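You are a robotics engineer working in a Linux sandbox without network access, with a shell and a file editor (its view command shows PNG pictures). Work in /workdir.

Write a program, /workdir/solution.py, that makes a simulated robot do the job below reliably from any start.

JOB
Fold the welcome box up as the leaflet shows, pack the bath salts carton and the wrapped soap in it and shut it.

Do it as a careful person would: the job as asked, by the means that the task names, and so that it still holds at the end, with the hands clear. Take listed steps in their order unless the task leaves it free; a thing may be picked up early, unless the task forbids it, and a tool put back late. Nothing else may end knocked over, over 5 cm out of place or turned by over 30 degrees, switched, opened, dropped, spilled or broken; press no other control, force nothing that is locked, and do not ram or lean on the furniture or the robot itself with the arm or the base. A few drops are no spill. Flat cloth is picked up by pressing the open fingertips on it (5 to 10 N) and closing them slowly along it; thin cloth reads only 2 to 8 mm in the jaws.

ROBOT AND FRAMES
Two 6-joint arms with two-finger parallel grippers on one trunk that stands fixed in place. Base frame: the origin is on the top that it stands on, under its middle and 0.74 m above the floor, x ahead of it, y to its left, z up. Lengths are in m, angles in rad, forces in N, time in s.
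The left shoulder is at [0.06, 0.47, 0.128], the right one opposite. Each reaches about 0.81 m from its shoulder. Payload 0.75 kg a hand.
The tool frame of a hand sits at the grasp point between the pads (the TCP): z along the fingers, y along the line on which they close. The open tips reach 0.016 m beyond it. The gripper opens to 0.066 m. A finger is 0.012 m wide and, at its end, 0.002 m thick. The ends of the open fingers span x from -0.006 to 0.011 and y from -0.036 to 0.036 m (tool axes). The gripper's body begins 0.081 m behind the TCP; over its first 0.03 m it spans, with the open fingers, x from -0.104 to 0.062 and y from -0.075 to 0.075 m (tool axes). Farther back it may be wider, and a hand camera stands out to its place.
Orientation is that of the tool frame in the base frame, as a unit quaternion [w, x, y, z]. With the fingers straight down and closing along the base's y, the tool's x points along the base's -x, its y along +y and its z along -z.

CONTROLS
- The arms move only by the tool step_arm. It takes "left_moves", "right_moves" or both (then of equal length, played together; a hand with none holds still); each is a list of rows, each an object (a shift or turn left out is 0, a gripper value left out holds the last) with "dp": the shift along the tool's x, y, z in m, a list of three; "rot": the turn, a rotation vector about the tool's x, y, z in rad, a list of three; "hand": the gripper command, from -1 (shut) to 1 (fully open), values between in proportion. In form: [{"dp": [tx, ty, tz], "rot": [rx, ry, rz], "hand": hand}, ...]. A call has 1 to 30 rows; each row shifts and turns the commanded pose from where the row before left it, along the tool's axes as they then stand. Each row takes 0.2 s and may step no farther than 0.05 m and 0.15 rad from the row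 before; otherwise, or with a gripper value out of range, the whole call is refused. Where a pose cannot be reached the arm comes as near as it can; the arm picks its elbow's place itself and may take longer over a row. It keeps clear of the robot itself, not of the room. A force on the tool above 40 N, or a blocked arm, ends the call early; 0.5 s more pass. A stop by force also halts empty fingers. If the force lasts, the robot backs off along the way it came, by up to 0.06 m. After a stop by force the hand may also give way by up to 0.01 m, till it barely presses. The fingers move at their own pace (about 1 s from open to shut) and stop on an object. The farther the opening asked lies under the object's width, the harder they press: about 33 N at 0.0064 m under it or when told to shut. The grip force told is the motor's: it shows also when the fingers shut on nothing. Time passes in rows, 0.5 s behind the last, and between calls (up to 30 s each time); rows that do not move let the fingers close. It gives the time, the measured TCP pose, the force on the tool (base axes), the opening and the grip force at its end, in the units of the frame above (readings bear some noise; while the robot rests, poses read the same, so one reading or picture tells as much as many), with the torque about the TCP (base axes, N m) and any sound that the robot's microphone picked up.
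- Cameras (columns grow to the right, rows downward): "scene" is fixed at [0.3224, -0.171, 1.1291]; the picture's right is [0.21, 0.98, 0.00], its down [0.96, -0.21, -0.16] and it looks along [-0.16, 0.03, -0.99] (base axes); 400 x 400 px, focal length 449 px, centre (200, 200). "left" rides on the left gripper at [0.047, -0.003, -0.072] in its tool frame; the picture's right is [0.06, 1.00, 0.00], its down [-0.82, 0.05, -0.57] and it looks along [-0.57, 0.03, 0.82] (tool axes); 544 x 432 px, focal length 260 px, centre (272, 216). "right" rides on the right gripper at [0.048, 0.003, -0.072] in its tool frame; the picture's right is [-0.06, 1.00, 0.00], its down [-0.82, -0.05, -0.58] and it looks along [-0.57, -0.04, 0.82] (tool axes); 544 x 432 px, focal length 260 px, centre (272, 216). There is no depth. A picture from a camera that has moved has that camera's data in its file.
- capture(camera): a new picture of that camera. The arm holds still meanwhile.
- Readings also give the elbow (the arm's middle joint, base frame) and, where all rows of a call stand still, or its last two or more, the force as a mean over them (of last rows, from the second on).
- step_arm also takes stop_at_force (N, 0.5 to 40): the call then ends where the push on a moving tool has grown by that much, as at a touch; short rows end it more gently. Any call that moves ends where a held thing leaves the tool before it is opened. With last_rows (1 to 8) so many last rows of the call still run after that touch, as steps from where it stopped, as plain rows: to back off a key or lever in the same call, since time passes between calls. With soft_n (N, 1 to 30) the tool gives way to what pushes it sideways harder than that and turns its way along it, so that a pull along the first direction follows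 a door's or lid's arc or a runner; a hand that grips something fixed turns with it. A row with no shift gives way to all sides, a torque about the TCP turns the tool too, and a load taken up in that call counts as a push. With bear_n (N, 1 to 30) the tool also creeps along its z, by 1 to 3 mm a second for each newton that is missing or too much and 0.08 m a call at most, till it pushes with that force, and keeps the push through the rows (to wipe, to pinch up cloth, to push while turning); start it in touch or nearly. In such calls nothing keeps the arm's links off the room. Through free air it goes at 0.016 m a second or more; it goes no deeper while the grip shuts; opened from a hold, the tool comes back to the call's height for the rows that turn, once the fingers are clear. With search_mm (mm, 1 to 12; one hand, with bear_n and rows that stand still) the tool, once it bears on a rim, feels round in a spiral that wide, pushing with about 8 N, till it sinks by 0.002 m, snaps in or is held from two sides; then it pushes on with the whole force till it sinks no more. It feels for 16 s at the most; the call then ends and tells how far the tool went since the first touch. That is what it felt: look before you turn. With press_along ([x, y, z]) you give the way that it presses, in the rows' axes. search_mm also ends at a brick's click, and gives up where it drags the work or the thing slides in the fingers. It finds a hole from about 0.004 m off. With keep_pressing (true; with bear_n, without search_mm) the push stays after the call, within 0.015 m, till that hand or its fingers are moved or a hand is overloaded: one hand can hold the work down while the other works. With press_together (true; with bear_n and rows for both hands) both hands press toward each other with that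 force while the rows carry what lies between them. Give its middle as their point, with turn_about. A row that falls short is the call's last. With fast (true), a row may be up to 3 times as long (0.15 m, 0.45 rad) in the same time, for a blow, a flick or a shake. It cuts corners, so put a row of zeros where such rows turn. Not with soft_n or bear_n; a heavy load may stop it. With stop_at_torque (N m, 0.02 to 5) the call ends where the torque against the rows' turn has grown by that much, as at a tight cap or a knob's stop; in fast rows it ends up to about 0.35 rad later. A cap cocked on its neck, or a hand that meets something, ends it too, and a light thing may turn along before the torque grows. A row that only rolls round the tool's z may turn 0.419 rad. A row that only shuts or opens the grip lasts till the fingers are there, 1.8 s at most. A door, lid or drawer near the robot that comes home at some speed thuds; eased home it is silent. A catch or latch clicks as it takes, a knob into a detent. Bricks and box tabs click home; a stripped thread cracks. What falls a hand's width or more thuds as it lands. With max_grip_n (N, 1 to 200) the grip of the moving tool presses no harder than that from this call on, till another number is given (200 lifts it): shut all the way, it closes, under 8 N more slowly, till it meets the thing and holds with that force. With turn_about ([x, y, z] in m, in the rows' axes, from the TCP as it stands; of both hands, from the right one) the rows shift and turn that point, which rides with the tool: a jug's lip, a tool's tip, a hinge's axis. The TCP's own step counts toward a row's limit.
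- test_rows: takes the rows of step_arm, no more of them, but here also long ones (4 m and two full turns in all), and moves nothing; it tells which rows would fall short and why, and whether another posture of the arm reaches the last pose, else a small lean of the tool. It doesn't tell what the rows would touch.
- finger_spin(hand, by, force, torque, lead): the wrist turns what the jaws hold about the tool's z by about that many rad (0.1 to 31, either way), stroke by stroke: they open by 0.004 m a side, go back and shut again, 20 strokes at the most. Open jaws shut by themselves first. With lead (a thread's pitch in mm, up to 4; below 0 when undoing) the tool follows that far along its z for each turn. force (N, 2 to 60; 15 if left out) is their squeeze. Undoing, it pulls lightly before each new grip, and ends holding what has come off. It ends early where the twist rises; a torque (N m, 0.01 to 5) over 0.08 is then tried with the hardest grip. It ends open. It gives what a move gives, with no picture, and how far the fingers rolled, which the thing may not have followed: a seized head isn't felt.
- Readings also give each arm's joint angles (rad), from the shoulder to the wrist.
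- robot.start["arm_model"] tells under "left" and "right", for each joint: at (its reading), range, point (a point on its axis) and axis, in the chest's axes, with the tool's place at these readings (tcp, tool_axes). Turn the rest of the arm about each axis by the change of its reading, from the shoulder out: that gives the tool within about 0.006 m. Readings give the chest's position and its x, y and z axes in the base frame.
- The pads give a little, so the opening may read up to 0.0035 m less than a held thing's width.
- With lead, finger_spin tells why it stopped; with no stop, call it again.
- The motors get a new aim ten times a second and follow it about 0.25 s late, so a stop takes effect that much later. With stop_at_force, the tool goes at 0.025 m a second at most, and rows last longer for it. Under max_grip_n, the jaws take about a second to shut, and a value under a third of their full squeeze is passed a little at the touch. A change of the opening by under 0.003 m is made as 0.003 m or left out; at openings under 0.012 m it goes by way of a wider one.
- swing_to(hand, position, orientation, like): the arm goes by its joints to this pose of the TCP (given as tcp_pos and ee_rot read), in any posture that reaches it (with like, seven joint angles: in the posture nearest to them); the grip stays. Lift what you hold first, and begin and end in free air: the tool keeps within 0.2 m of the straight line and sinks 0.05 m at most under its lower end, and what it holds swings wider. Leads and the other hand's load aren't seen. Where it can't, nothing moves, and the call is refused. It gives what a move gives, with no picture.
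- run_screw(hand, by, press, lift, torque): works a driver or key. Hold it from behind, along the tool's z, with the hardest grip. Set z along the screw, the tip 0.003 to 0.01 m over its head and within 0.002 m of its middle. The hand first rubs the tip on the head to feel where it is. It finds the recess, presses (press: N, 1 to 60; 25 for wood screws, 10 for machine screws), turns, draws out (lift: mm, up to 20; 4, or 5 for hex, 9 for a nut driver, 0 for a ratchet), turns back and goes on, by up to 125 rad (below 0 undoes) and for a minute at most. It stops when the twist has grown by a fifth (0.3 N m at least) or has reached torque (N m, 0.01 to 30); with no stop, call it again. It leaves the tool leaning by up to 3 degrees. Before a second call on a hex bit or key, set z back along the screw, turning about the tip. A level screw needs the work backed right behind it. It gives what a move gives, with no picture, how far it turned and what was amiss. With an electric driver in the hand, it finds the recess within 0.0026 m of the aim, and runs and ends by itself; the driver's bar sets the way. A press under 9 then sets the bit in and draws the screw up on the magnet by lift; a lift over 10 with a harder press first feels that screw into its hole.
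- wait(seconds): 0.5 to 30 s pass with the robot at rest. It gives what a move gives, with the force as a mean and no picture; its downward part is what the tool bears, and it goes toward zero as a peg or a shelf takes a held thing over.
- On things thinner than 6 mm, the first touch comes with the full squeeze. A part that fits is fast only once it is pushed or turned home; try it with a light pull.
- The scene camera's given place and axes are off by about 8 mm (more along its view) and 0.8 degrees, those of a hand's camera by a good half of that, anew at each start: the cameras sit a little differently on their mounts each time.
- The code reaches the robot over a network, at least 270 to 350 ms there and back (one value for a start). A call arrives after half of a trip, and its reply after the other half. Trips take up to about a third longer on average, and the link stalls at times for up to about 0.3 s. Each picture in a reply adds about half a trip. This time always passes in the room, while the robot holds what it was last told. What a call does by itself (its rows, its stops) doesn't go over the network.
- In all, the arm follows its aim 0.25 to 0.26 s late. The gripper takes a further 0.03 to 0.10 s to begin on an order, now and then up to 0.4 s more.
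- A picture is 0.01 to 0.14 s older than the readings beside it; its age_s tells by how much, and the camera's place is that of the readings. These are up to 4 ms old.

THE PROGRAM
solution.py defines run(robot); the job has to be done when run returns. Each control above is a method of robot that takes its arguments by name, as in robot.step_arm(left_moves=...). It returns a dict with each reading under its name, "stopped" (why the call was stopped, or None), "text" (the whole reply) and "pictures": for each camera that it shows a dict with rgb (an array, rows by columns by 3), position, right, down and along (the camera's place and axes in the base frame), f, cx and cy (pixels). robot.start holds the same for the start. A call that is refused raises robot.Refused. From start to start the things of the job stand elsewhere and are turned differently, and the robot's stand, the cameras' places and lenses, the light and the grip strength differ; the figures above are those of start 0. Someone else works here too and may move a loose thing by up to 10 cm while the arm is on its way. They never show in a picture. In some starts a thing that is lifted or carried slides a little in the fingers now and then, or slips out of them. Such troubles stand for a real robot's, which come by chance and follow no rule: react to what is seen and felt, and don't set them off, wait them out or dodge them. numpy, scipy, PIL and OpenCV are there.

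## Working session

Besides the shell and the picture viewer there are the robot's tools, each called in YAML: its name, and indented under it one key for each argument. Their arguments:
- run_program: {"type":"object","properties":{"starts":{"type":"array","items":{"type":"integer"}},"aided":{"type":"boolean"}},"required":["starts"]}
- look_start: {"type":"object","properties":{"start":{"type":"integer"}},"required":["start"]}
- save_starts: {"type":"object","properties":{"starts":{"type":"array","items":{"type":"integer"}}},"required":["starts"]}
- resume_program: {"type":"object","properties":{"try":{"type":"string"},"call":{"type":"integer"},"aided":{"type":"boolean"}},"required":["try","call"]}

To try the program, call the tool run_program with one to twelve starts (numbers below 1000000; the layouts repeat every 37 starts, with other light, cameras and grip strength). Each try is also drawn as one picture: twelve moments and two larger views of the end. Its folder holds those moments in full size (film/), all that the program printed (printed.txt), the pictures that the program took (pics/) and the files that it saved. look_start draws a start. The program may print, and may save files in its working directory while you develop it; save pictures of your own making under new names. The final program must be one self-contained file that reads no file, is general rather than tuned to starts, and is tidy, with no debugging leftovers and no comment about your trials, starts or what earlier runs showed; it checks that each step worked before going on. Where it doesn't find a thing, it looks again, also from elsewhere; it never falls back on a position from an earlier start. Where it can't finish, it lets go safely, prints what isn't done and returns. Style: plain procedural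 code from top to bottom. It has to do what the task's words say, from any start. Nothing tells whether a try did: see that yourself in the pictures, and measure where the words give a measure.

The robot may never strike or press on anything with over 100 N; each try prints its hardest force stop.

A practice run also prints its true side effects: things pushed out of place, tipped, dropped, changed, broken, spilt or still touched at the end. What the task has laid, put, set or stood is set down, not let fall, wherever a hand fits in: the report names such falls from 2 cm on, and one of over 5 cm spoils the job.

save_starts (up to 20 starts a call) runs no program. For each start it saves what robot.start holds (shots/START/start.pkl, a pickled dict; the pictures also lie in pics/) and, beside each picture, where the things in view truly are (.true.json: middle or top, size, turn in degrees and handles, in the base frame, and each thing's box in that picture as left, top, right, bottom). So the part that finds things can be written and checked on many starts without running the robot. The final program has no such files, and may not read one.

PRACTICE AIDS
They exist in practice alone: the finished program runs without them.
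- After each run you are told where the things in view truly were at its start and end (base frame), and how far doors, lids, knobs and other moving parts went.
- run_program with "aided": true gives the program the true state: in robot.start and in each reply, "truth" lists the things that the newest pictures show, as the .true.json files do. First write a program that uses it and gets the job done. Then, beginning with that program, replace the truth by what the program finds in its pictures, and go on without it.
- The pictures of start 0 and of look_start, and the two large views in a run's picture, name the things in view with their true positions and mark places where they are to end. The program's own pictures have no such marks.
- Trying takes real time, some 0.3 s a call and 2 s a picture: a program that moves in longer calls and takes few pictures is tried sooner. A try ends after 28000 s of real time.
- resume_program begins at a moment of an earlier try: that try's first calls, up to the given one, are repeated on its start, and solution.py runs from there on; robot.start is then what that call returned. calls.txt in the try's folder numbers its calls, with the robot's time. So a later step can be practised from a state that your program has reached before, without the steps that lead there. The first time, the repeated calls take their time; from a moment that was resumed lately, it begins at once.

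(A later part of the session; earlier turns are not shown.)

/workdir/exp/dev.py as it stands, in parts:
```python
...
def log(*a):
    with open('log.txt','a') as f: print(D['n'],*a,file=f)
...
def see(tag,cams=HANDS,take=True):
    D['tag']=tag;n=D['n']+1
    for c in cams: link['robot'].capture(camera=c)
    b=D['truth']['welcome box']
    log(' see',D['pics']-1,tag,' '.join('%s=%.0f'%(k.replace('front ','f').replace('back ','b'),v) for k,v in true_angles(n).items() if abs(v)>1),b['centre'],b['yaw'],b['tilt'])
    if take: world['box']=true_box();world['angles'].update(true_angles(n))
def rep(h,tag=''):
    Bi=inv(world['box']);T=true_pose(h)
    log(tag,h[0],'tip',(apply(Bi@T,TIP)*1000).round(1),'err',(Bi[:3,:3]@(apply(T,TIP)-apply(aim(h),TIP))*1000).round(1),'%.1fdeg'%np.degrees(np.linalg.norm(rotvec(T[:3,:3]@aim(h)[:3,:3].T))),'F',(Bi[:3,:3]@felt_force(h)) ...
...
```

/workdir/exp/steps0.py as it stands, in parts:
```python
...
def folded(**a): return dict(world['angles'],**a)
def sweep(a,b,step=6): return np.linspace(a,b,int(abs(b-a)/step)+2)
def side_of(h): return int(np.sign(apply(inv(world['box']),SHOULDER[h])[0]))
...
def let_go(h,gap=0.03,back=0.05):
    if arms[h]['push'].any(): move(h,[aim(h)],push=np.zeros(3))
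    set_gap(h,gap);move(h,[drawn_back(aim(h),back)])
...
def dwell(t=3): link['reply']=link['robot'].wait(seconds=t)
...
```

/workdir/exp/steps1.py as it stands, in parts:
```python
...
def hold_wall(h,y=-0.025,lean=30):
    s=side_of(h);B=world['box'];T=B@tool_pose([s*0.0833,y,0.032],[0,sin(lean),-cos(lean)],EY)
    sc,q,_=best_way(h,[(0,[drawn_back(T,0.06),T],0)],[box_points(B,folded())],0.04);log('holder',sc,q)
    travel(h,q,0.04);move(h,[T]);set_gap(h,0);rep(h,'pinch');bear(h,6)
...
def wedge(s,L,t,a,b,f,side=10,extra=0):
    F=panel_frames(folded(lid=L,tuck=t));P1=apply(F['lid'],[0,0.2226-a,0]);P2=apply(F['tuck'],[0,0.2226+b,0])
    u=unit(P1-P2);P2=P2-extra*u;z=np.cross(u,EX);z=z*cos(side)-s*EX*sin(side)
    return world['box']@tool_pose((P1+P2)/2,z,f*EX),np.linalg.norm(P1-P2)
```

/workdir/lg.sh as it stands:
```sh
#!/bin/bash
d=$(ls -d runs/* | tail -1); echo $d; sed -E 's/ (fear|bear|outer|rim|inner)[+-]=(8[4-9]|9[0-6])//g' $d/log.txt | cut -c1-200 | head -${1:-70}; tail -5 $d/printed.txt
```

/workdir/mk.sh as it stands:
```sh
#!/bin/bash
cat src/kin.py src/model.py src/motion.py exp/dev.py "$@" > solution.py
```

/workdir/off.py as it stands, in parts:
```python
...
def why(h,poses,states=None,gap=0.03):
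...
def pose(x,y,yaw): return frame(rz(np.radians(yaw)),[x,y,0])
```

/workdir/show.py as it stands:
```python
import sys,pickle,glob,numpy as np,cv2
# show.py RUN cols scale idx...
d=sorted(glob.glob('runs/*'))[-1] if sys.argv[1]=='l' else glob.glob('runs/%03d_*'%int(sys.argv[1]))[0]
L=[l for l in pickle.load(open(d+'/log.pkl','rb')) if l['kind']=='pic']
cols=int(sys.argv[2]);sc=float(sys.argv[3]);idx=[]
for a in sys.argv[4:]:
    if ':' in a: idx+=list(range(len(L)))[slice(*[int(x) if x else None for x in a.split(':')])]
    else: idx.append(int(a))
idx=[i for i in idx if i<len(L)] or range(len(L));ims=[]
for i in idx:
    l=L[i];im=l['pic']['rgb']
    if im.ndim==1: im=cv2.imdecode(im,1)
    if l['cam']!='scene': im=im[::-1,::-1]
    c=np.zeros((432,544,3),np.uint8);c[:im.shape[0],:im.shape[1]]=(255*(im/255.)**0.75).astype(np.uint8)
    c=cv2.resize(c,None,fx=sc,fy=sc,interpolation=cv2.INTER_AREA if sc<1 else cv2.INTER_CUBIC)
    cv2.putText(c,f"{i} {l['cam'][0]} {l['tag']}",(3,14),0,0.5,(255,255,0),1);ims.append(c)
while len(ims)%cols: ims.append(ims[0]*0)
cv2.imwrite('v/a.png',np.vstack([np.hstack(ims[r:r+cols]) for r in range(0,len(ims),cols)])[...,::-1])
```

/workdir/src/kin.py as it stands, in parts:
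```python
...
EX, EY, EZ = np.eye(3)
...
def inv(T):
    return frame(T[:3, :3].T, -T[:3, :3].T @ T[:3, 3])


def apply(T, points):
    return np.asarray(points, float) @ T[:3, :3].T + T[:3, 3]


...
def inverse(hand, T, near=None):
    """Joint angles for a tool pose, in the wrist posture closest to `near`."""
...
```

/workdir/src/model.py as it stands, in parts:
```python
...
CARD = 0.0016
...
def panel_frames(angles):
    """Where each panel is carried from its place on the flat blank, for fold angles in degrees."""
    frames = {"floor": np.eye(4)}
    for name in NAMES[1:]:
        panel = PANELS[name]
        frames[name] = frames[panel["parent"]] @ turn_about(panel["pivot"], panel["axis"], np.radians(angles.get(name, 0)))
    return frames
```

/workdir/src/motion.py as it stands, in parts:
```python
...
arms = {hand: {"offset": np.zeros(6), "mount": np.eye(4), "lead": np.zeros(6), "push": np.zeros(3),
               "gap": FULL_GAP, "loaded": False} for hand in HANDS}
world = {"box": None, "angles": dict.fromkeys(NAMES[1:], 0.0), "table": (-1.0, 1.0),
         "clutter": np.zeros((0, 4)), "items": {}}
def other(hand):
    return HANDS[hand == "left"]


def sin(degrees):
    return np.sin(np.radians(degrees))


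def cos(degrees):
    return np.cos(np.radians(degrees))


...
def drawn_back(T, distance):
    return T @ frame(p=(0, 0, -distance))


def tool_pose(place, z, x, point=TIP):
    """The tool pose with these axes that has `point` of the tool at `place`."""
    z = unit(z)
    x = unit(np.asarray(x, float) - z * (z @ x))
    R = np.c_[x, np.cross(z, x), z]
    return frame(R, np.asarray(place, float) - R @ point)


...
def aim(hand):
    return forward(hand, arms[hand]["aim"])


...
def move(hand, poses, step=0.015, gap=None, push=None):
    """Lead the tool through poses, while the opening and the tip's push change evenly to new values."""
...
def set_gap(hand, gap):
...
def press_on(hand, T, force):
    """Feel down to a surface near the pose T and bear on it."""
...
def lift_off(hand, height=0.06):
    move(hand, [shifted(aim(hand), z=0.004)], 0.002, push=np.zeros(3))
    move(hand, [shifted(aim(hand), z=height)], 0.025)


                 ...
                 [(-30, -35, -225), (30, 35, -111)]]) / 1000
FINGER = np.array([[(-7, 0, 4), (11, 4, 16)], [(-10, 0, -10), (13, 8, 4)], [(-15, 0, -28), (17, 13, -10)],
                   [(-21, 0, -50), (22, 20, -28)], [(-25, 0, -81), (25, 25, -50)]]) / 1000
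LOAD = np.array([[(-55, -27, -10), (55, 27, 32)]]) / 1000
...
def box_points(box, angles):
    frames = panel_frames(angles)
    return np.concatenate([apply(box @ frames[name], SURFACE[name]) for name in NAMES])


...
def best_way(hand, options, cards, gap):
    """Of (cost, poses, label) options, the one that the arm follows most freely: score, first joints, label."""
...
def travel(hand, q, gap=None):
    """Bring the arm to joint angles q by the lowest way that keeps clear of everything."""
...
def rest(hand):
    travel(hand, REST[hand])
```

View /workdir/v/a.png

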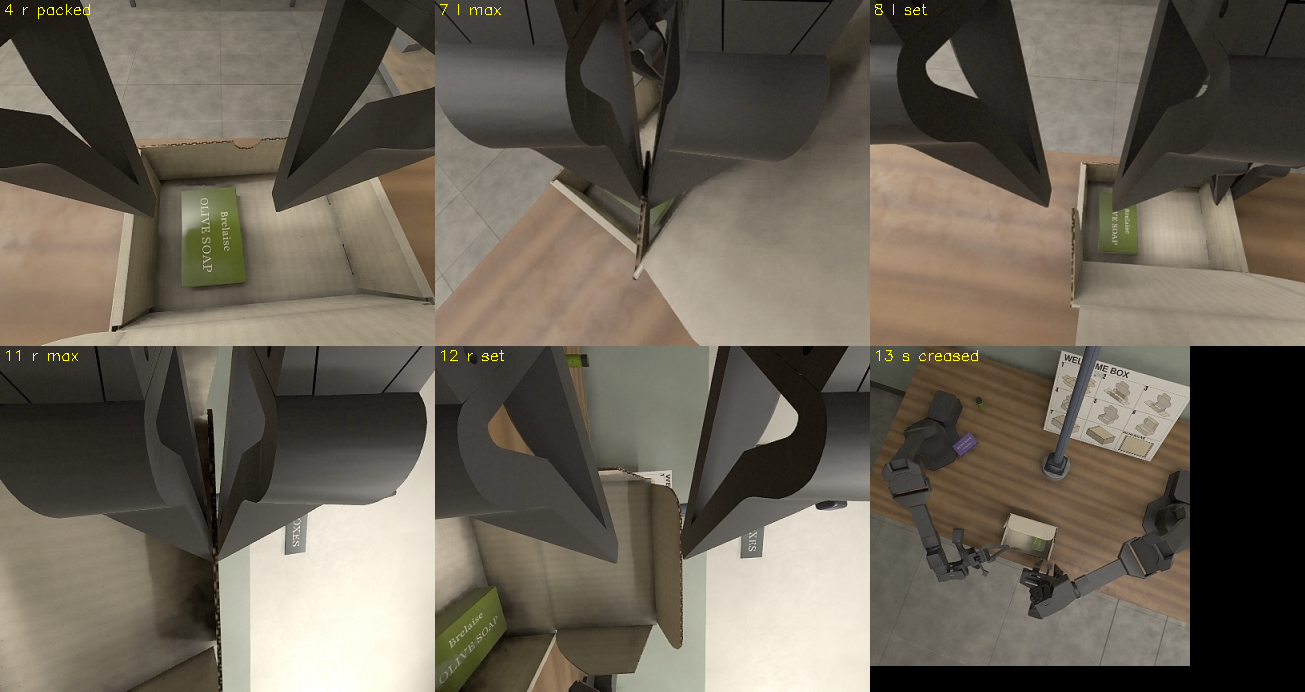

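```bash
cd /workdir && python3 - <<'E'
s=open('src/motion.py').read()
s=s.replace('''FINGER = np.array([[(-7, 0, 4), (11, 4, 16)], [(-10, 0, -10), (13, 8, 4)], [(-15, 0, -28), (17, 13, -10)],
                   [(-21, 0, -50), (22, 20, -28)], [(-25, 0, -81), (25, 25, -50)]]) / 1000''','''FINGER = np.array([[(-7, 0, 4), (11, 6, 16)], [(-10, 0, -10), (13, 12, 4)], [(-15, 0, -28), (17, 20, -10)],
                   [(-21, 0, -50), (22, 31, -28)], [(-25, 0, -81), (25, 37, -50)]]) / 1000''')
open('src/motion.py','w').write(s)
E
cat >> exp/steps1.py <<'E'
def hold_rim(h):
    s=side_of(h);B=world['box']
    opts=[(0.01*abs(ln-45),[drawn_back(T,0.05),T],(T,ln,f)) for ln in (38,45,52) for f in (1,-1) for T in [B@tool_pose([s*0.084,-0.01,0.0585],[-s*sin(ln),0,-cos(ln)],f*EY)]]
    sc,q,lab=best_way(h,opts,[box_points(B,folded())],0.0);log('rim',sc,lab[1:])
    travel(h,q,0.0);press_on(h,lab[0],7);rep(h,'rim')
def close_lid(g):
    s=side_of(g);B=world['box'];L0,t0=world['angles']['lid'],world['angles']['tuck']
    K=[(L0,t0),(20,t0),(35,t0+8),(48,95),(56,112),(62,114),(67,112),(71,104)]
    opts=[]
    for f in (1,-1):
        P=[wedge(s,L,t,0.012,0.03,f)[0] for L,t in K];opts.append((0,[drawn_back(P[0],0.05)]+P,f))
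    sc,q,f=best_way(g,opts,[box_points(B,folded(lid=L,tuck=t)) for L,t in K[:1]+K],0.05);log('wedge',sc,f,q)
    travel(g,q,0.05)
    for L,t in K:
        T,gp=wedge(s,L,t,0.012,0.03,f);move(g,[T],0.008,gap=gp);rep(g,str((L,t)));see('w',[g],False)
    return f
def lid_tip(s,L,a,f,gap,lean=10):
    P=apply(panel_frames(folded(lid=L))['lid'],[0,0.2226-a,0]);u=np.array([0,cos(lean),-sin(lean)])
    return world['box']@tool_pose(P-u*gap/2,np.cross(u,EX)*cos(10)-s*EX*sin(10),f*EX)
E
cat > exp/f12.py <<'E'
def main():
    g='right';h='left';s=-1
    for k in '+-':
        for n in ('front ear','back ear','outer','rim','inner'): world['angles'][n+k]=90
    rest(g);hold_rim(h);f=close_lid(g)
    for L in (74,80,85,88,90,91.5):
        move(g,[lid_tip(s,L,0.012,f,0.04)],0.005,gap=0.04);rep(g,str(L));see('w',[g],False)
    dwell(2);lift_off(g);see('off',[g]);lift_off(h);set_gap(h,0.066);see('end',['left','right','scene'])
E
./mk.sh exp/steps0.py exp/steps1.py exp/f12.py
```

```text
(no output)
```

resume_program:
  try: "050_start12"
  call: 480
  aided: true

```text
start 12: the program ran to its end; ended at 759 s after 26 calls; force stops 0; side effects: hk gift right roll is still touched; picture: runs/051_start12/film.png
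truly, at the start (base frame, m): welcome box middle [0.215, 0.034, 0.001], turned 98.0 degrees; bath salts carton middle [0.115, -0.314, 0.009], turned -32.0 degrees; welcome box inside top [0.212, 0.034, 0.002], turned 98.0 degrees; wrapped soap middle [0.015, -0.176, 0.009], turned -127.0 degrees; welcome box left inner wall middle [0.24, -0.14, 0.001], turned to 0.0 degrees (shut 90.0, open 0.0); welcome box left wall top middle [0.236, -0.11, 0.001], turned to 0.0 degrees (shut 90.0, open 0.0); welcome box left outer wall middle [0.231, -0.079, 0.001], turned to -0.0 degrees (shut 90.0, open 0.0); welcome box right inner wall middle [0.191, 0.208, 0.001], turned to 0.0 degrees (shut 90.0, open 0.0); welcome box left front ear middle [0.313, -0.061, 0.001], turned to -0.0 degrees (shut 90.0, open 0.0); welcome box right front ear middle [0.283, 0.153, 0.001], turned to -0.0 degrees (shut 90.0, open 0.0); welcome box left back ear middle [0.148, -0.084, 0.001], turned to 0.0 degrees (shut 90.0, open 0.0); welcome box right wall top middle [0.195, 0.178, 0.001], turned to 0.0 degrees (shut 90.0, open 0.0)
truly, at the end (base frame, m): welcome box middle [0.282, -0.005, 0.001], turned 92.0 degrees; bath salts carton middle [0.027, -0.35, 0.009], turned -29.0 degrees; welcome box inside top [0.278, -0.005, 0.002], turned 92.0 degrees; wrapped soap middle [0.277, 0.03, 0.011], turned -177.0 degrees; welcome box right wall top middle [0.279, 0.079, 0.058], turned to 95.5 degrees (shut 90.0, open 0.0); welcome box right outer wall middle [0.279, 0.081, 0.03], turned to 89.8 degrees (shut 90.0, open 0.0); welcome box right inner wall middle [0.279, 0.076, 0.03], turned to 84.9 degrees (shut 90.0, open 0.0); welcome box right front ear middle [0.311, 0.08, 0.028], turned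 to 89.5 degrees (shut 90.0, open 0.0); welcome box right lid wing middle [0.248, 0.074, 0.113], turned to 83.9 degrees (shut 90.0, open 0.0); welcome box front wall middle [0.338, -0.003, 0.029], turned to 89.4 degrees (shut 90.0, open 0.0); welcome box lid middle [0.23, -0.007, 0.113], turned to 2.2 degrees (shut 90.0, open 0.0); welcome box tuck flap middle [0.257, -0.006, 0.176], turned to 68.1 degrees (shut 90.0, open 0.0); welcome box left wall top middle [0.285, -0.088, 0.058], turned to 91.3 degrees (shut 90.0, open 0.0); welcome box left inner wall middle [0.285, -0.086, 0.03], turned to 88.3 degrees (shut 90.0, open 0.0); welcome box left outer wall middle [0.285, -0.091, 0.03], turned to 89.5 degrees (shut 90.0, open 0.0); welcome box left lid wing middle [0.253, -0.089, 0.113], turned to 75.7 degrees (shut 90.0, open 0.0)
truly, parts that move: welcome box left inner wall turns from 90 (shut) to 0 (open) degrees: 0 at the start, 0 to 88.7 on the way, 88.3 at the end; welcome box left wall top turns from 90 (shut) to 0 (open) degrees: 0 at the start, 0 to 92 on the way, 91.3 at the end; welcome box left outer wall turns from 90 (shut) to 0 (open) degrees: -0 at the start, -0 to 90.4 on the way, 89.5 at the end; welcome box right inner wall turns from 90 (shut) to 0 (open) degrees: 0 at the start, 0 to 85.5 on the way, 84.9 at the end; welcome box left front ear turns from 90 (shut) to 0 (open) degrees: -0 at the start, -0 to 90 on the way, 89.5 at the end; welcome box right front ear turns from 90 (shut) to 0 (open) degrees: -0 at the start, -0 to 89.8 on the way, 89.5 at the end; welcome box left back ear turns from 90 (shut) to 0 (open) degrees: 0 at the start, 0 to 89.9 on the way, 89.5 at the end; welcome box right wall top turns from 90 (shut) to 0 (open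) degrees: 0 at the start, 0 to 95.5 on the way, 95.5 at the end
```

```bash
cd /workdir && ./lg.sh 60
```

```text
runs/051_start12
5  see 2 start front=89 back=91 lid=2 tuck=68 wing+=84 wing-=76 [0.282, -0.005, 0.001] 92.0 0
10 rim 0.9744872863018618 (45, 1)
22 rim l tip [83.2 -9.4 58.3] err [-0.8  0.6  0.8] 0.5deg F [1. 1. 8.] gap 0.0 23.4
22 wedge -inf None None
23 [('run', 572), ('main', 773), ('close_lid', 762), ('travel', 500), ('room', 491)] AttributeError("'NoneType' object has no attribute 'tobytes'")
26  see 5 abort front=89 back=91 lid=2 tuck=68 wing+=84 wing-=76 [0.282, -0.005, 0.001] 92.0 0
```

```bash
cd /workdir && cat > t3.py <<'E'
exec(open('off.py').read());exec(open('exp/steps1.py').read())
for k in '+-':
    for n in ('front ear','back ear','outer','rim','inner','wing'): world['angles'][n+k]=90
world['angles'].update(front=89,back=90,lid=2,tuck=68)
for B in (pose(0.28,0,90),pose(0.17,0,-90),pose(0.21,0,-90)):
  world['box']=B
  for g in ('right',):
    h=other(g);s=side_of(g)
    for f in (1,-1):
        T=B@tool_pose([-s*0.084,-0.01,0.0585],[s*sin(45),0,-cos(45)],f*EY);print('rim',f,why(h,[T]))
    arms[h]['aim']=inverse(h,T);arms[h]['gap']=0
    K=[(2,68),(20,68),(35,76),(48,95),(56,112),(62,114),(67,112),(71,104)]
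    for f in (1,-1):
      for side in (0,10,20):
        P=[wedge(s,L,t,0.012,0.03,f,side)[0] for L,t in K]
        print(f,side,why(g,[drawn_back(P[0],0.05)]+P,[(B,folded(lid=L,tuck=t)) for L,t in K[:1]+K],0.05),[round(np.degrees(np.arcsin((inv(B)@T)[1,2]))) for T in P])
E
python3 t3.py
```

```text
rim 1 j2 0.95 el1.70 s0.36 | j5 0.12 el1.70 s0.36  
rim -1 j5 0.12 el1.71 s0.35 | j2 0.94 el1.71 s0.35  
1 0 j5 -0.10 el-0.25 s1.19 | j3 -1.12 el-0.25 s1.19  post-1@0 [-38, -20, 1, 30, 53, 61, 64, 61]
1 10 j5 -0.68 el-0.25 s0.95 | j3 -1.18 el-0.25 s0.95  post5@0 [-38, -20, 1, 29, 52, 59, 62, 59]
1 20 j5 -0.78 el0.15 s0.70 | j3 -1.15 el0.15 s0.70   [-36, -19, 1, 28, 49, 55, 58, 55]
-1 0 j4 -0.09 el-0.25 s1.20 | j3 -1.12 el-0.25 s1.20  post-1@0 [-38, -20, 1, 30, 53, 61, 64, 61]
-1 10 j1 -0.08 el-0.25 s0.96 | j3 -1.18 el-0.25 s0.96  post2@0 [-38, -20, 1, 29, 52, 59, 62, 59]
-1 20 j1 0.08 el0.08 s0.71 | j3 -1.16 el0.08 s0.71   [-36, -19, 1, 28, 49, 55, 58, 55]
rim 1 j5 0.17 el1.98 s0.08 | j2 0.67 el1.98 s0.08  
rim -1 j2 0.68 el1.97 s0.09 | j5 0.17 el1.97 s0.09  
1 0 j4 -0.06 el-0.25 s1.19 | j3 -1.15 el-0.25 s1.19  post-62@5 [-38, -20, 1, 30, 53, 61, 64, 61]
1 10 j4 0.28 el0.31 s0.95 | j3 -1.25 el0.31 s0.95  post-44@8 [-38, -20, 1, 29, 52, 59, 62, 59]
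1 20 j4 0.54 el0.67 s0.72 | j3 -1.40 el0.67 s0.72  post-48@8 [-36, -19, 1, 28, 49, 55, 58, 55]
-1 0 j5 -0.69 el-0.25 s1.18 | j3 -1.15 el-0.25 s1.18  post-62@5 [-38, -20, 1, 30, 53, 61, 64, 61]
-1 10 j5 -0.79 el0.36 s0.95 | j3 -1.25 el0.36 s0.95  post-44@8 [-38, -20, 1, 29, 52, 59, 62, 59]
-1 20 j5 -0.91 el0.71 s0.71 | j3 -1.40 el0.71 s0.71  post-36@8 [-36, -19, 1, 28, 49, 55, 58, 55]
rim 1 j5 0.15 el1.91 s0.17 | j2 0.74 el1.91 s0.17  
rim -1 j2 0.74 el1.91 s0.18 | j5 0.15 el1.91 s0.18  
1 0 j4 -0.08 el-0.25 s1.15 | j3 -1.19 el-0.25 s1.15  post-62@8 [-38, -20, 1, 30, 53, 61, 64, 61]
1 10 j4 0.10 el-0.10 s0.91 | j3 -1.30 el-0.10 s0.91  post-36@6 [-38, -20, 1, 29, 52, 59, 62, 59]
1 20 j4 0.44 el0.48 s0.66 | j3 -1.46 el0.48 s0.66  post-18@8 [-36, -19, 1, 28, 49, 55, 58, 55]
-1 0 j5 -0.67 el-0.25 s1.14 | j3 -1.19 el-0.25 s1.14  post-62@8 [-38, -20, 1, 30, 53, 61, 64, 61]
-1 10 j5 -0.78 el0.02 s0.90 | j3 -1.30 el0.02 s0.90  post-31@7 [-38, -20, 1, 29, 52, 59, 62, 59]
-1 20 j5 -0.91 el0.52 s0.65 | j3 -1.47 el0.52 s0.65  post-15@8 [-36, -19, 1, 28, 49, 55, 58, 55]
```

```bash
cd /workdir && python3 - <<'E'
s=open('exp/steps1.py').read()
s=s[:s.index('def close_lid')]+'''
def lid_tip(s,L,a,f,side,gap,lean):
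    P=apply(panel_frames(folded(lid=L))['lid'],[0,0.2226-a,0]);u=np.array([0,cos(lean),-sin(lean)])
    return world['box']@tool_pose(P-u*gap/2,np.cross(u,EX)*cos(side)-s*EX*sin(side),f*EX),gap
def lid_path(s,f,side):
    L0,t0=world['angles']['lid'],world['angles']['tuck']
    K1=[(L,t0) for L in sweep(L0-4,52,14)];K2=[(52,t0),(52,90),(55,112),(62,114),(67,112),(71,104)];K3=[(74,98),(80,95),(85,92),(88,90),(90,90),(91.5,90)]
    return K1+K2+K3,[lid_tip(s,L,0.014,f,side,0.066,8) for L,t in K1]+[wedge(s,L,t,0.03,0.03,f,side) for L,t in K2]+[lid_tip(s,L,0.025,f,side,0.05,0) for L,t in K3]
def close_lid(g):
    s=side_of(g);B=world['box'];opts=[]
    for f in (1,-1):
        for side in (8,16,24):
            K,P=lid_path(s,f,side);opts.append((side*0.005,[drawn_back(P[0][0],0.06)]+[T for T,_ in P],(f,side)))
    sc,q,lab=best_way(g,opts,[box_points(B,folded(lid=L,tuck=t)) for L,t in K[:1]+K],0.05);log('wedge',sc,lab,q)
    travel(g,q,0.066)
    for k,(T,gp) in zip(*lid_path(s,*lab)):
        for n in range(3):
            try: move(g,[T],0.008,gap=gp);break
            except Trouble as e:
                if 'left the tool' not in str(e): raise
        rep(g,str(np.round(k)));see('w',[g],False)
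'''
open('exp/steps1.py','w').write(s)
E
cat > exp/f12.py <<'E'
def main():
    g='right';h='left';s=-1
    for k in '+-':
        for n in ('front ear','back ear','outer','rim','inner'): world['angles'][n+k]=90
    close_lid(g)
    dwell(2);lift_off(g);see('off',[g]);lift_off(h);set_gap(h,0.066);see('end',['left','right','scene'])
E
sed -i "s/    close_lid(g)/    bear(h,6);close_lid(g)/" exp/f12.py
./mk.sh exp/steps0.py exp/steps1.py exp/f12.py
```

```text
(no output)
```

resume_program:
  try: "051_start12"
  call: 502
  aided: true

```text
start 12: the program ran to its end; ended at 801 s after 42 calls; force stops 1, the hardest at 42 N; side effects: hk gift lid is still touched; hk gift flap is still touched; hk gift right dust is still touched; picture: runs/052_start12/film.png
truly, at the start (base frame, m): welcome box middle [0.215, 0.034, 0.001], turned 98.0 degrees; bath salts carton middle [0.115, -0.314, 0.009], turned -32.0 degrees; welcome box inside top [0.212, 0.034, 0.002], turned 98.0 degrees; wrapped soap middle [0.015, -0.176, 0.009], turned -127.0 degrees; welcome box left inner wall middle [0.24, -0.14, 0.001], turned to 0.0 degrees (shut 90.0, open 0.0); welcome box left wall top middle [0.236, -0.11, 0.001], turned to 0.0 degrees (shut 90.0, open 0.0); welcome box left outer wall middle [0.231, -0.079, 0.001], turned to -0.0 degrees (shut 90.0, open 0.0); welcome box right inner wall middle [0.191, 0.208, 0.001], turned to 0.0 degrees (shut 90.0, open 0.0); welcome box left front ear middle [0.313, -0.061, 0.001], turned to -0.0 degrees (shut 90.0, open 0.0); welcome box right front ear middle [0.283, 0.153, 0.001], turned to -0.0 degrees (shut 90.0, open 0.0); welcome box left back ear middle [0.148, -0.084, 0.001], turned to 0.0 degrees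 (shut 90.0, open 0.0); welcome box right wall top middle [0.195, 0.178, 0.001], turned to 0.0 degrees (shut 90.0, open 0.0)
truly, at the end (base frame, m): welcome box middle [0.349, 0.019, 0.001], turned 99.0 degrees; bath salts carton middle [0.027, -0.35, 0.009], turned -29.0 degrees; welcome box inside top [0.345, 0.018, 0.002], turned 99.0 degrees; wrapped soap middle [0.337, 0.051, 0.011], turned -169.0 degrees; welcome box lid middle [0.295, 0.01, 0.113], turned to 0.7 degrees (shut 90.0, open 0.0); welcome box right wall top middle [0.336, 0.101, 0.058], turned to 95.4 degrees (shut 90.0, open 0.0); welcome box right back ear middle [0.305, 0.096, 0.028], turned to 89.5 degrees (shut 90.0, open 0.0); welcome box right lid wing middle [0.304, 0.082, 0.114], turned to 110.0 degrees (shut 90.0, open 0.0); welcome box right outer wall middle [0.335, 0.104, 0.03], turned to 89.6 degrees (shut 90.0, open 0.0); welcome box right inner wall middle [0.336, 0.099, 0.03], turned to 84.6 degrees (shut 90.0, open 0.0); welcome box tuck flap middle [0.321, 0.014, 0.164], turned to 96.8 degrees (shut 90.0, open 0.0); welcome box back wall middle [0.294, 0.01, 0.03], turned to 90.2 degrees (shut 90.0, open 0.0); welcome box left wall top middle [0.363, -0.064, 0.058], turned to 96.9 degrees (shut 90.0, open 0.0); welcome box left outer wall middle [0.363, -0.066, 0.03], turned to 89.6 degrees (shut 90.0, open 0.0); welcome box front wall middle [0.405, 0.028, 0.029], turned to 89.5 degrees (shut 90.0, open 0.0)
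truly, parts that move: welcome box left inner wall turns from 90 (shut) to 0 (open) degrees: 0 at the start, 0 to 88.3 on the way, 83.4 at the end; welcome box left wall top turns from 90 (shut) to 0 (open) degrees: 0 at the start, 0 to 98.8 on the way, 96.9 at the end; welcome box left outer wall turns from 90 (shut) to 0 (open) degrees: -0 at the start, -0 to 89.6 on the way, 89.6 at the end; welcome box right inner wall turns from 90 (shut) to 0 (open) degrees: 0 at the start, 0 to 85 on the way, 84.6 at the end; welcome box left front ear turns from 90 (shut) to 0 (open) degrees: -0 at the start, -0 to 89.5 on the way, 89.5 at the end; welcome box right front ear turns from 90 (shut) to 0 (open) degrees: -0 at the start, -0 to 89.5 on the way, 89.5 at the end; welcome box left back ear turns from 90 (shut) to 0 (open) degrees: 0 at the start, 0 to 0 on the way, 0 at the end; welcome box right wall top turns from 90 (shut) to 0 (open) degrees: 0 at the start, 0 to 95.5 on the way, 95.4 at the end
```

```bash
cd /workdir && ./lg.sh 60
```

```text
runs/052_start12
5  see 2 start front=89 back=91 lid=2 tuck=68 wing+=84 wing-=76 [0.282, -0.005, 0.001] 92.0 0
6 wedge 0.9030797371362993 (-1, 16) [ 1.175  0.215  1.313 -0.007  1.302 -0.45 ]
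9 [-2. 68.] r tip [  0.5  25.3 157.3] err [ 0.5  0.6 -0.7] 0.2deg F [ 1. -0.  2.] gap 66.0 0.0
10  see 3 w front=89 lid=2 tuck=68 wing+=84 wing-=76 [0.282, -0.005, 0.001] 92.0 0
11 [12. 68.] r tip [  0.4   4.8 155.1] err [ 0.4  2.4 -0.8] 0.4deg F [-4.  3. -1.] gap 66.0 0.1
12  see 4 w front=89 lid=11 tuck=68 wing+=84 wing-=76 [0.282, -0.005, 0.001] 92.0 0
13 [25. 68.] r tip [  1.2 -14.6 148.8] err [1.2 4.2 0.2] 0.4deg F [-4.  3. -2.] gap 66.0 0.7
14  see 5 w front=89 lid=22 tuck=68 wing+=84 wing-=76 [0.282, -0.005, 0.001] 92.0 0
15 [39. 68.] r tip [  5.2 -31.  140.4] err [5.2 6.8 3.7] 1.1deg F [-2.  3.  3.] gap 66.0 0.5
16  see 6 w front=89 lid=27 tuck=67 wing+=84 wing-=75 rim-=97 inner-=83 [0.296, -0.004, 0.001] 101.0 0
17   FORCE right [-7.6, -8.3, 15.5]
17 [52. 68.] r tip [ 10.5 -40.8 139.5] err [10.5 12.7 18.9] 2.6deg F [-8.  8. 16.] gap 66.0 1.3
18  see 7 w front=89 lid=28 tuck=66 wing+=84 wing-=74 rim-=99 inner-=82 [0.303, 0.002, 0.001] 101.0 0
19   FORCE right [4.8, 6.4, 28.6]
19 [52. 68.] r tip [ 10.  -37.2 138.8] err [10.  -3.9 31.1] 4.6deg F [ 6. -5. 29.] gap 63.5 25.4
20  see 8 w front=89 lid=26 tuck=74 wing+=84 wing-=74 rim-=97 inner-=83 [0.303, 0.002, 0.001] 101.0 0
21 [52 90] r tip [  7.6 -20.1 113.5] err [ 7.6  9.5 10.1] 1.5deg F [-6.  7.  8.] gap 44.4 3.4
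22  see 9 w front=89 lid=27 tuck=127 wing+=84 wing-=73 rim-=98 inner-=82 [0.303, 0.002, 0.001] 101.0 0
23 [ 55 112] r tip [  8.1 -14.9 108. ] err [ 8.1 11.8 11.5] 2.1deg F [-6.  6.  9.] gap 36.1 4.6
24  see 10 w front=89 lid=27 tuck=141 wing+=84 wing-=72 rim-=98 inner-=82 [0.305, 0.002, 0.001] 102.0 0
25   FORCE right [-8.5, -8.5, 13.4]
25 [ 62 114] r tip [ 10.  -12.8 103.3] err [10.  17.5 17.1] 3.1deg F [-8.  9. 13.] gap 35.4 8.1
26  see 11 w front=89 lid=28 tuck=139 wing+=85 wing-=70 rim-=99 inner-=82 [0.305, 0.003, 0.001] 102.0 0
27   FORCE right [-9.1, -8.7, 12.6]
27 [ 67 112] r tip [ 11.3 -14.4  94.3] err [11.3 18.6 15.7] 3.0deg F [-8.  9. 13.] gap 36.6 7.9
28  see 12 w front=90 back=91 lid=28 tuck=137 wing+=86 wing-=68 rim-=99 inner-=82 [0.313, 0.005, 0.001] 106.0 0
29   FORCE right [-9.0, -6.5, 12.5]
29 [ 71 104] r tip [ 12.3 -17.9  87.9] err [12.3 18.4 15.4] 4.3deg F [-6.  9. 12.] gap 46.2 29.1
30  see 13 w front=90 back=91 lid=27 tuck=104 wing+=86 wing-=66 rim-=98 inner-=82 [0.315, 0.006, 0.001] 106.0 0
31 [74 98] r tip [ 13.3 -32.9  97.9] err [13.3 18.6 17.5] 3.0deg F [3. 4. 8.] gap 51.5 5.1
32  see 14 w front=90 back=91 lid=-1 tuck=100 wing+=87 wing-=68 rim-=97 inner-=83 [0.344, 0.015, 0.001] 102.0 0
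33   FORCE right [-8.4, -5.9, 24.1]
33 [80 95] r tip [ 13.7 -33.7  95.2] err [13.7 19.8 23.4] 3.4deg F [-6.  9. 24.] gap 52.0 9.4
34  see 15 w front=90 back=91 tuck=102 wing+=88 wing-=68 rim-=97 inner-=83 [0.344, 0.015, 0.001] 102.0 0
35   FORCE right [-8.3, -9.8, 30.7]
35 [85 92] r tip [ 14.5 -35.2  95. ] err [14.5 19.2 30.5] 4.4deg F [-10.   9.  31.] gap 52.9 11.3
36  see 16 w front=90 back=91 tuck=102 wing+=88 wing-=68 rim-=97 inner-=83 [0.344, 0.015, 0.001] 102.0 0
37   FORCE right [-10.4, -13.2, 34.3]
37 [88 90] r tip [ 14.9 -36.2  94.5] err [14.9 18.5 34.4] 4.8deg F [-13.  11.  34.] gap 53.1 13.4
38  see 17 w front=90 back=91 lid=2 tuck=102 wing+=89 wing-=68 rim-=97 inner-=83 [0.344, 0.015, 0.001] 101.0 0
39   ! ['stopped in row 1 (right hand): the force on the tool passed its limit at 42 N (the readings are from after the stop); the commanded pose is now the measured one']
39 [('run', 572), ('main', 780), ('close_lid', 772), ('move', 348)] Trouble('stopped in row 1 (right hand): the force on the tool passed its limit at 42 N (the readings are from after the stop); the c
42  see 20 abort front=90 back=90 tuck=97 wing+=110 wing-=68 rim-=97 inner-=83 [0.349, 0.019, 0.001] 99.0 0
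```

```bash
cd /workdir
cat >> exp/steps1.py <<'E'
def follow(g,P,step=0.008):
    for T,gp in P:
        for n in range(3):
            try: move(g,[T],step,gap=gp);break
            except Trouble as e:
                if 'left the tool' not in str(e): raise
def squeeze_wing(g,top=169):
    s=side_of(g);e='wing'+'+-'[s<0];B=world['box'];F=B@panel_frames(folded())['lid'];w0=world['angles'][e];W=sweep(w0-12,top,14);b=0.032;opts=[]
    for be in (15,25,35):
        for f in (1,-1):
            P=[]
            for w in W:
                rear=np.interp(w,[100,150],[0.014,0]);gap=b*sin(w)+CARD+rear
                P.append((F@tool_pose([s*(0.0775+b*cos(w)),0.174,gap/2-rear],[-s*cos(be),-sin(be),0],f*EY),gap))
            opts.append((abs(be-25)*0.01,[drawn_back(P[0][0],0.04)]+[T for T,_ in P],(P,be,f)))
    sc,q,lab=best_way(g,opts,[box_points(B,folded())],0.05);log('squeeze',sc,lab[1:],q)
    travel(g,q,0.05);follow(g,lab[0]);dwell(2);rep(g);see('max',[g],False);follow(g,lab[0][-2:0:-1]);move(g,[drawn_back(aim(g),0.05)]);see('set',[g])
E
cat > exp/f12.py <<'E'
def main():
    g='right';h='left';s=-1
    for k in '+-':
        for n in ('front ear','back ear','outer','rim','inner'): world['angles'][n+k]=90
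    rest(g);hold_wall(h);squeeze_wing(g);let_go(h,0.04,0.07);rest(h);hold_wall(g);squeeze_wing(h);let_go(g,0.04,0.07);rest(g)
    see('creased');hold_rim(h);log('HELD');close_lid(g)
    dwell(2);lift_off(g);see('off',[g]);lift_off(h);set_gap(h,0.066);see('end',['left','right','scene'])
E
./mk.sh exp/steps0.py exp/steps1.py exp/f12.py
```

```text
(no output)
```

resume_program:
  try: "050_start12"
  call: 480
  aided: true

```text
start 12: the program ran to its end; ended at 912 s after 139 calls; force stops 0; side effects: none; picture: runs/053_start12/film.png
truly, at the start (base frame, m): welcome box middle [0.215, 0.034, 0.001], turned 98.0 degrees; bath salts carton middle [0.115, -0.314, 0.009], turned -32.0 degrees; welcome box inside top [0.212, 0.034, 0.002], turned 98.0 degrees; wrapped soap middle [0.015, -0.176, 0.009], turned -127.0 degrees; welcome box left inner wall middle [0.24, -0.14, 0.001], turned to 0.0 degrees (shut 90.0, open 0.0); welcome box left wall top middle [0.236, -0.11, 0.001], turned to 0.0 degrees (shut 90.0, open 0.0); welcome box left outer wall middle [0.231, -0.079, 0.001], turned to -0.0 degrees (shut 90.0, open 0.0); welcome box right inner wall middle [0.191, 0.208, 0.001], turned to 0.0 degrees (shut 90.0, open 0.0); welcome box left front ear middle [0.313, -0.061, 0.001], turned to -0.0 degrees (shut 90.0, open 0.0); welcome box right front ear middle [0.283, 0.153, 0.001], turned to -0.0 degrees (shut 90.0, open 0.0); welcome box left back ear middle [0.148, -0.084, 0.001], turned to 0.0 degrees (shut 90.0, open 0.0); welcome box right wall top middle [0.195, 0.178, 0.001], turned to 0.0 degrees (shut 90.0, open 0.0)
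truly, at the end (base frame, m): bath salts carton middle [0.027, -0.35, 0.009], turned -29.0 degrees; welcome box inside top [0.28, -0.007, 0.002], turned 92.0 degrees; welcome box right wall top middle [0.281, 0.076, 0.058], turned to 95.7 degrees (shut 90.0, open 0.0); welcome box lid middle [0.284, -0.007, 0.056], turned to 91.2 degrees (shut 90.0, open 0.0); welcome box right lid wing middle [0.282, 0.066, 0.035], turned to 100.5 degrees (shut 90.0, open 0.0); welcome box right outer wall middle [0.281, 0.079, 0.03], turned to 89.6 degrees (shut 90.0, open 0.0); welcome box right inner wall middle [0.281, 0.074, 0.03], turned to 84.0 degrees (shut 90.0, open 0.0); welcome box front wall middle [0.34, -0.005, 0.029], turned to 89.4 degrees (shut 90.0, open 0.0); welcome box tuck flap middle [0.338, -0.005, 0.028], turned to 88.4 degrees (shut 90.0, open 0.0); welcome box left wall top middle [0.287, -0.091, 0.058], turned to 90.8 degrees (shut 90.0, open 0.0); welcome box left inner wall middle [0.287, -0.088, 0.03], turned to 88.9 degrees (shut 90.0, open 0.0); welcome box back wall middle [0.229, -0.01, 0.03], turned to 91.0 degrees (shut 90.0, open 0.0)
truly, parts that move: welcome box left inner wall turns from 90 (shut) to 0 (open) degrees: 0 at the start, 0 to 89.2 on the way, 88.9 at the end; welcome box left wall top turns from 90 (shut) to 0 (open) degrees: 0 at the start, 0 to 91.4 on the way, 90.8 at the end; welcome box left outer wall turns from 90 (shut) to 0 (open) degrees: -0 at the start, -0 to 89.7 on the way, 89.6 at the end; welcome box right inner wall turns from 90 (shut) to 0 (open) degrees: 0 at the start, 0 to 85 on the way, 84 at the end; welcome box left front ear turns from 90 (shut) to 0 (open) degrees: -0 at the start, -0 to 89.5 on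 the way, 89.5 at the end; welcome box right front ear turns from 90 (shut) to 0 (open) degrees: -0 at the start, -0 to 89.6 on the way, 89.5 at the end; welcome box left back ear turns from 90 (shut) to 0 (open) degrees: 0 at the start, 0 to 0 on the way, 0 at the end; welcome box right wall top turns from 90 (shut) to 0 (open) degrees: 0 at the start, 0 to 95.9 on the way, 95.7 at the end
```

```bash
cd /workdir && ./lg.sh 70
```

```text
runs/053_start12
5  see 2 start front=89 back=91 lid=2 tuck=68 wing+=84 wing-=76 [0.282, -0.005, 0.001] 92.0 0
10 holder 0.9697862532816243 [-0.788  0.744  0.956 -0.386  1.798 -0.842]
14 pinch l tip [ 81.4 -23.2  35.6] err [-1.9  1.8  3.6] 0.6deg F [-2. -1.  1.] gap 5.5 29.5
15 squeeze 0.9745503951207123 (25, -1) [ 0.624 -0.121  2.443  1.597  0.877 -2.135]
27  r tip [-46.2  46.9 118. ] err [-0.2 -0.9 -0.5] 0.4deg F [ 0. -1. -1.] gap 7.4 0.3
28  see 3 max front=89 back=91 lid=3 tuck=68 wing+=84 wing-=171 [0.283, -0.008, 0.003] 92.0 1
37  see 4 set front=89 back=91 wing+=84 wing-=100 [0.284, -0.008, 0.002] 92.0 0
42 holder 0.942350565160281 [0.776 0.766 0.916 0.358 1.845 0.771]
50 pinch r tip [-81.5 -23.9  35.9] err [1.8 1.1 3.9] 0.8deg F [ 4. -4. -0.] gap 5.5 30.2
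51 squeeze 0.9707024625317077 (25, -1) [-0.774 -0.158  2.479 -1.789  0.694  2.237]
63  l tip [ 46.2  51.  117.7] err [ 0.1 -1.5 -1.1] 0.4deg F [2. 1. 1.] gap 6.9 3.0
64  see 5 max front=89 back=91 lid=2 tuck=68 wing+=172 wing-=100 [0.285, -0.007, 0.001] 92.0 0
72  see 6 set front=89 back=91 lid=-2 wing+=101 wing-=100 [0.285, -0.007, 0.001] 92.0 0
79  see 8 creased front=89 back=91 lid=-2 tuck=68 wing+=101 wing-=100 [0.284, -0.008, 0.001] 92.0 0
79 rim 0.9569071040081878 (45, 1)
91 rim l tip [83.3 -9.9 58.2] err [-0.7  0.1  0.7] 0.7deg F [ 1. -0.  8.] gap 0.0 23.1
91 HELD
91 wedge 0.9037374784221816 (-1, 16) [ 1.183  0.197  1.339 -0.009  1.294 -0.441]
94 [-6. 68.] r tip [ -0.4  32.3 157.4] err [-0.4  0.5 -0.2] 0.3deg F [ 1. -1.  1.] gap 65.5 0.0
95  see 9 w front=89 back=91 lid=-2 tuck=68 wing+=101 wing-=100 [0.284, -0.008, 0.001] 92.0 0
96 [ 6. 68.] r tip [ -0.   13.3 156.2] err [-0.   0.7 -1.3] 0.4deg F [-4.  3. -1.] gap 65.5 0.2
97  see 10 w front=89 back=91 lid=6 tuck=68 wing+=101 wing-=100 [0.284, -0.008, 0.001] 92.0 0
98 [17. 68.] r tip [  1.   -3.8 152.4] err [ 1.   2.3 -1.1] 0.5deg F [-4.  4. -2.] gap 65.8 0.3
99  see 11 w front=89 back=91 lid=16 tuck=68 wing+=101 wing-=100 [0.284, -0.008, 0.001] 92.0 0
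100 [29. 68.] r tip [  1.9 -20.  145.8] err [ 1.9  3.8 -0.2] 0.6deg F [-4.  3. -1.] gap 65.8 1.1
101  see 12 w front=89 back=91 lid=27 tuck=68 wing+=101 wing-=100 [0.284, -0.008, 0.001] 92.0 0
102 [40. 68.] r tip [  2.6 -35.3 135.1] err [2.6 4.3 0.2] 0.3deg F [-4.  4.  0.] gap 65.8 0.7
103  see 13 w front=89 back=91 lid=38 tuck=68 wing+=101 wing-=100 [0.284, -0.007, 0.001] 92.0 0
104 [52. 68.] r tip [  2.8 -49.2 121.2] err [2.8 3.7 0.2] 0.4deg F [-3.  3.  0.] gap 65.8 0.4
105  see 14 w front=90 back=91 lid=51 tuck=68 wing+=101 wing-=100 [0.284, -0.007, 0.001] 92.0 0
106 [52. 68.] r tip [ -1.3 -33.4 106.4] err [-1.3 -0.5 -1.9] 0.3deg F [ 3. -1.  1.] gap 51.3 0.5
107  see 15 w front=90 back=91 lid=54 tuck=71 wing+=100 wing-=100 [0.284, -0.007, 0.001] 92.0 0
108 [52 90] r tip [ -1.2 -31.8 105.3] err [-1.2 -2.7  1.5] 0.4deg F [-3.  2. -0.] gap 43.5 0.1
109  see 16 w front=90 back=91 lid=52 tuck=88 wing+=100 wing-=100 [0.284, -0.007, 0.001] 92.0 0
110 [ 55 112] r tip [ -2.1 -30.6  98.2] err [-2.1 -4.4  1.2] 0.5deg F [-4.  3. -1.] gap 35.2 0.0
111  see 17 w front=90 lid=56 tuck=107 wing+=100 wing-=100 [0.284, -0.007, 0.001] 92.0 0
112 [ 62 114] r tip [ -1.7 -33.7  87.5] err [-1.7 -3.8  0.9] 0.8deg F [-4.  3.  1.] gap 34.3 0.7
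113  see 18 w front=90 lid=63 tuck=109 wing+=100 wing-=100 [0.284, -0.007, 0.001] 92.0 0
114 [ 67 112] r tip [ -1.6 -36.   80.2] err [-1.6 -3.4  1.1] 0.8deg F [-5.  4.  1.] gap 34.5 1.2
115  see 19 w front=90 back=91 lid=68 tuck=109 wing+=100 wing-=100 [0.284, -0.007, 0.001] 92.0 0
116 [ 71 104] r tip [ -1.  -38.   75.2] err [-1.  -2.1  2.2] 0.2deg F [-4.  4.  1.] gap 38.6 0.9
117  see 20 w front=90 back=91 lid=71 tuck=102 wing+=100 wing-=100 [0.284, -0.007, 0.001] 92.0 0
118 [74 98] r tip [ -0.4 -51.8  81.5] err [-0.4 -0.6  0.6] 0.1deg F [ 5. -3. -0.] gap 50.8 0.1
119  see 21 w front=89 lid=76 tuck=100 wing+=100 wing-=100 [0.284, -0.007, 0.001] 92.0 0
120 [80 95] r tip [ -0.3 -53.6  72.8] err [-0.3 -0.5  0.6] 0.3deg F [1. 0. 2.] gap 50.8 0.1
121  see 22 w front=89 back=91 lid=81 tuck=97 wing+=100 wing-=100 [0.284, -0.007, 0.001] 92.0 0
122 [85 92] r tip [  0.1 -54.2  65.8] err [ 0.1 -0.1  0.9] 0.1deg F [ 0. -1.  3.] gap 50.8 0.0
123  see 23 w front=89 back=91 lid=86 tuck=94 wing+=100 wing-=100 [0.284, -0.007, 0.001] 92.0 0
124 [88 90] r tip [ -0.  -54.4  61.5] err [-0.  -0.   1.1] 0.2deg F [ 1. -0.  2.] gap 50.8 0.0
125  see 24 w front=90 back=91 lid=89 tuck=90 wing+=100 wing-=100 [0.284, -0.007, 0.001] 92.0 0
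126 [90 90] r tip [  0.1 -54.6  57.7] err [ 0.1 -0.2  0.2] 0.1deg F [ 1. -0.  2.] gap 51.1 0.1
127  see 25 w front=90 back=91 lid=91 tuck=88 wing+=100 wing-=100 [0.284, -0.007, 0.001] 92.0 0
128 [92. 90.] r tip [ -0.  -54.7  57.4] err [-0.  -0.4  2.1] 0.2deg F [-2.  1.  7.] gap 51.3 0.5
129  see 26 w front=89 back=91 lid=91 tuck=88 wing+=100 wing-=100 [0.284, -0.007, 0.001] 92.0 0
133  see 27 off front=89 back=91 lid=91 tuck=88 wing+=100 wing-=100 [0.284, -0.007, 0.001] 92.0 0
139  see 30 end front=89 back=91 lid=91 tuck=88 wing+=100 wing-=100 [0.284, -0.007, 0.001] 92.0 0
```

```bash
cd /workdir
python3 show.py l 3 0.8 8 14 18 27 28 30
```

```text
(no output)
```

View /workdir/v/a.png

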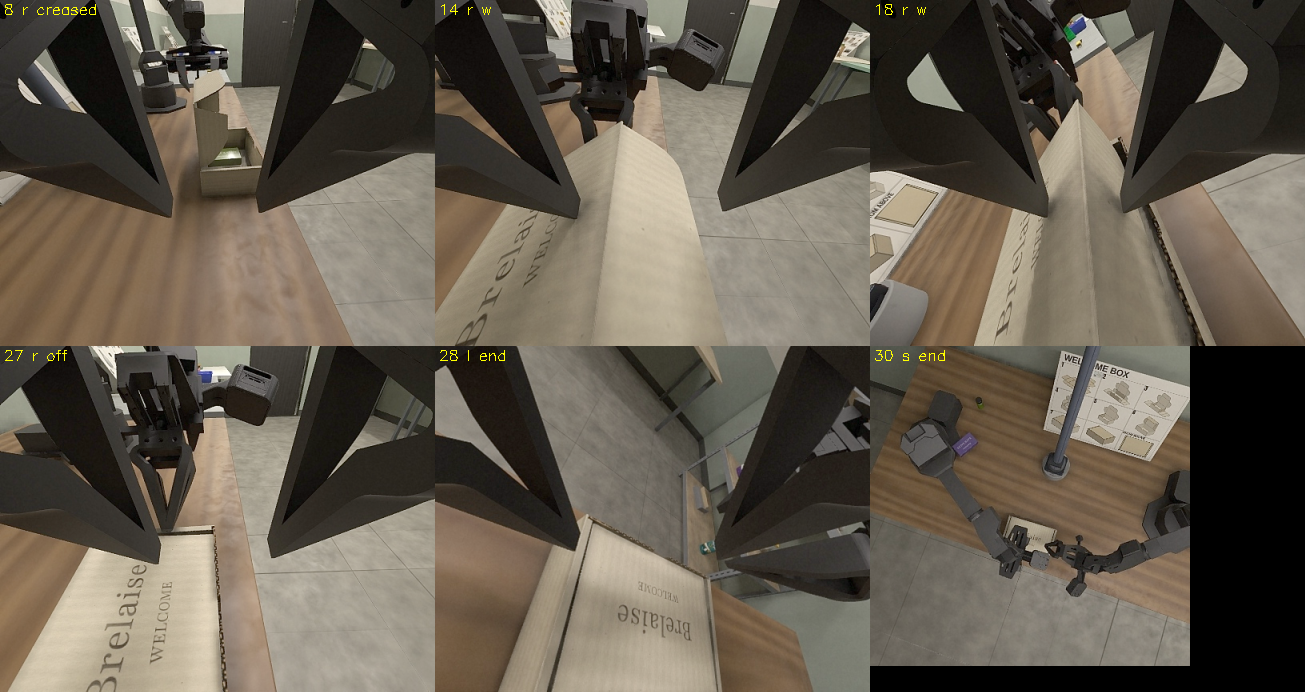

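```bash
cd /workdir && cat mos.py; python3 - <<'E'
import pickle,numpy as np,cv2
ims=[]
for s in [0,1,2,3,5,6,9,10,14,16,20,24,27,30,33]:
    d=pickle.load(open(f'shots/{s}/start.pkl','rb'));p=d['pictures']['scene'];im=cv2.resize(p['rgb'],(320,320),interpolation=cv2.INTER_AREA);cv2.putText(im,str(s),(3,14),0,0.5,(255,255,0),1);ims.append(im)
cv2.imwrite('v/a.png',np.vstack([np.hstack(ims[i:i+5]) for i in (0,5,10)])[...,::-1])
P=np.array([[*pickle.load(open(f'shots/{s}/start.pkl','rb'))['pictures']['scene']['position'],pickle.load(open(f'shots/{s}/start.pkl','rb'))['pictures']['scene']['f']] for s in range(40)]);print(P.min(0),P.max(0))
E
```

```text
import sys,pickle,numpy as np,cv2
ims=[]
for s in sys.argv[1:]:
    st=pickle.load(open(f'shots/{s}/start.pkl','rb'));p=st['pictures']['scene']
    X,Y=np.meshgrid(np.arange(0.7,-0.2,-0.0025),np.arange(0.56,-0.56,-0.0025),indexing='ij')
    d=np.stack([X,Y,0*X],-1)-p['position'];z=d@p['along']
    u=(d@p['right'])/z*p['f']+p['cx']-.5;v=(d@p['down'])/z*p['f']+p['cy']-.5
    im=cv2.remap(p['rgb'],u.astype('f4'),v.astype('f4'),cv2.INTER_LINEAR);im=(255*(im/255.)**0.7).astype('u1')
    for x in np.arange(-0.1,0.7,0.1):
        for y in np.arange(-0.5,0.55,0.1): cv2.circle(im,(int(round((0.56-y)/0.0025)),int(round((0.7-x)/0.0025))),1,(255,0,0) if abs(x)+abs(y)>0.01 else (0,255,0),-1)
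    cv2.putText(im,s,(3,16),0,0.6,(255,255,0),1);ims.append(im)
cv2.imwrite('v/a.png',np.vstack([np.hstack(ims[i:i+3]) for i in range(0,len(ims),3)])[...,::-1])
[ -0.5969  -1.0461   0.76   252.4   ] [  0.5613   1.1397   1.4427 549.5   ]
```

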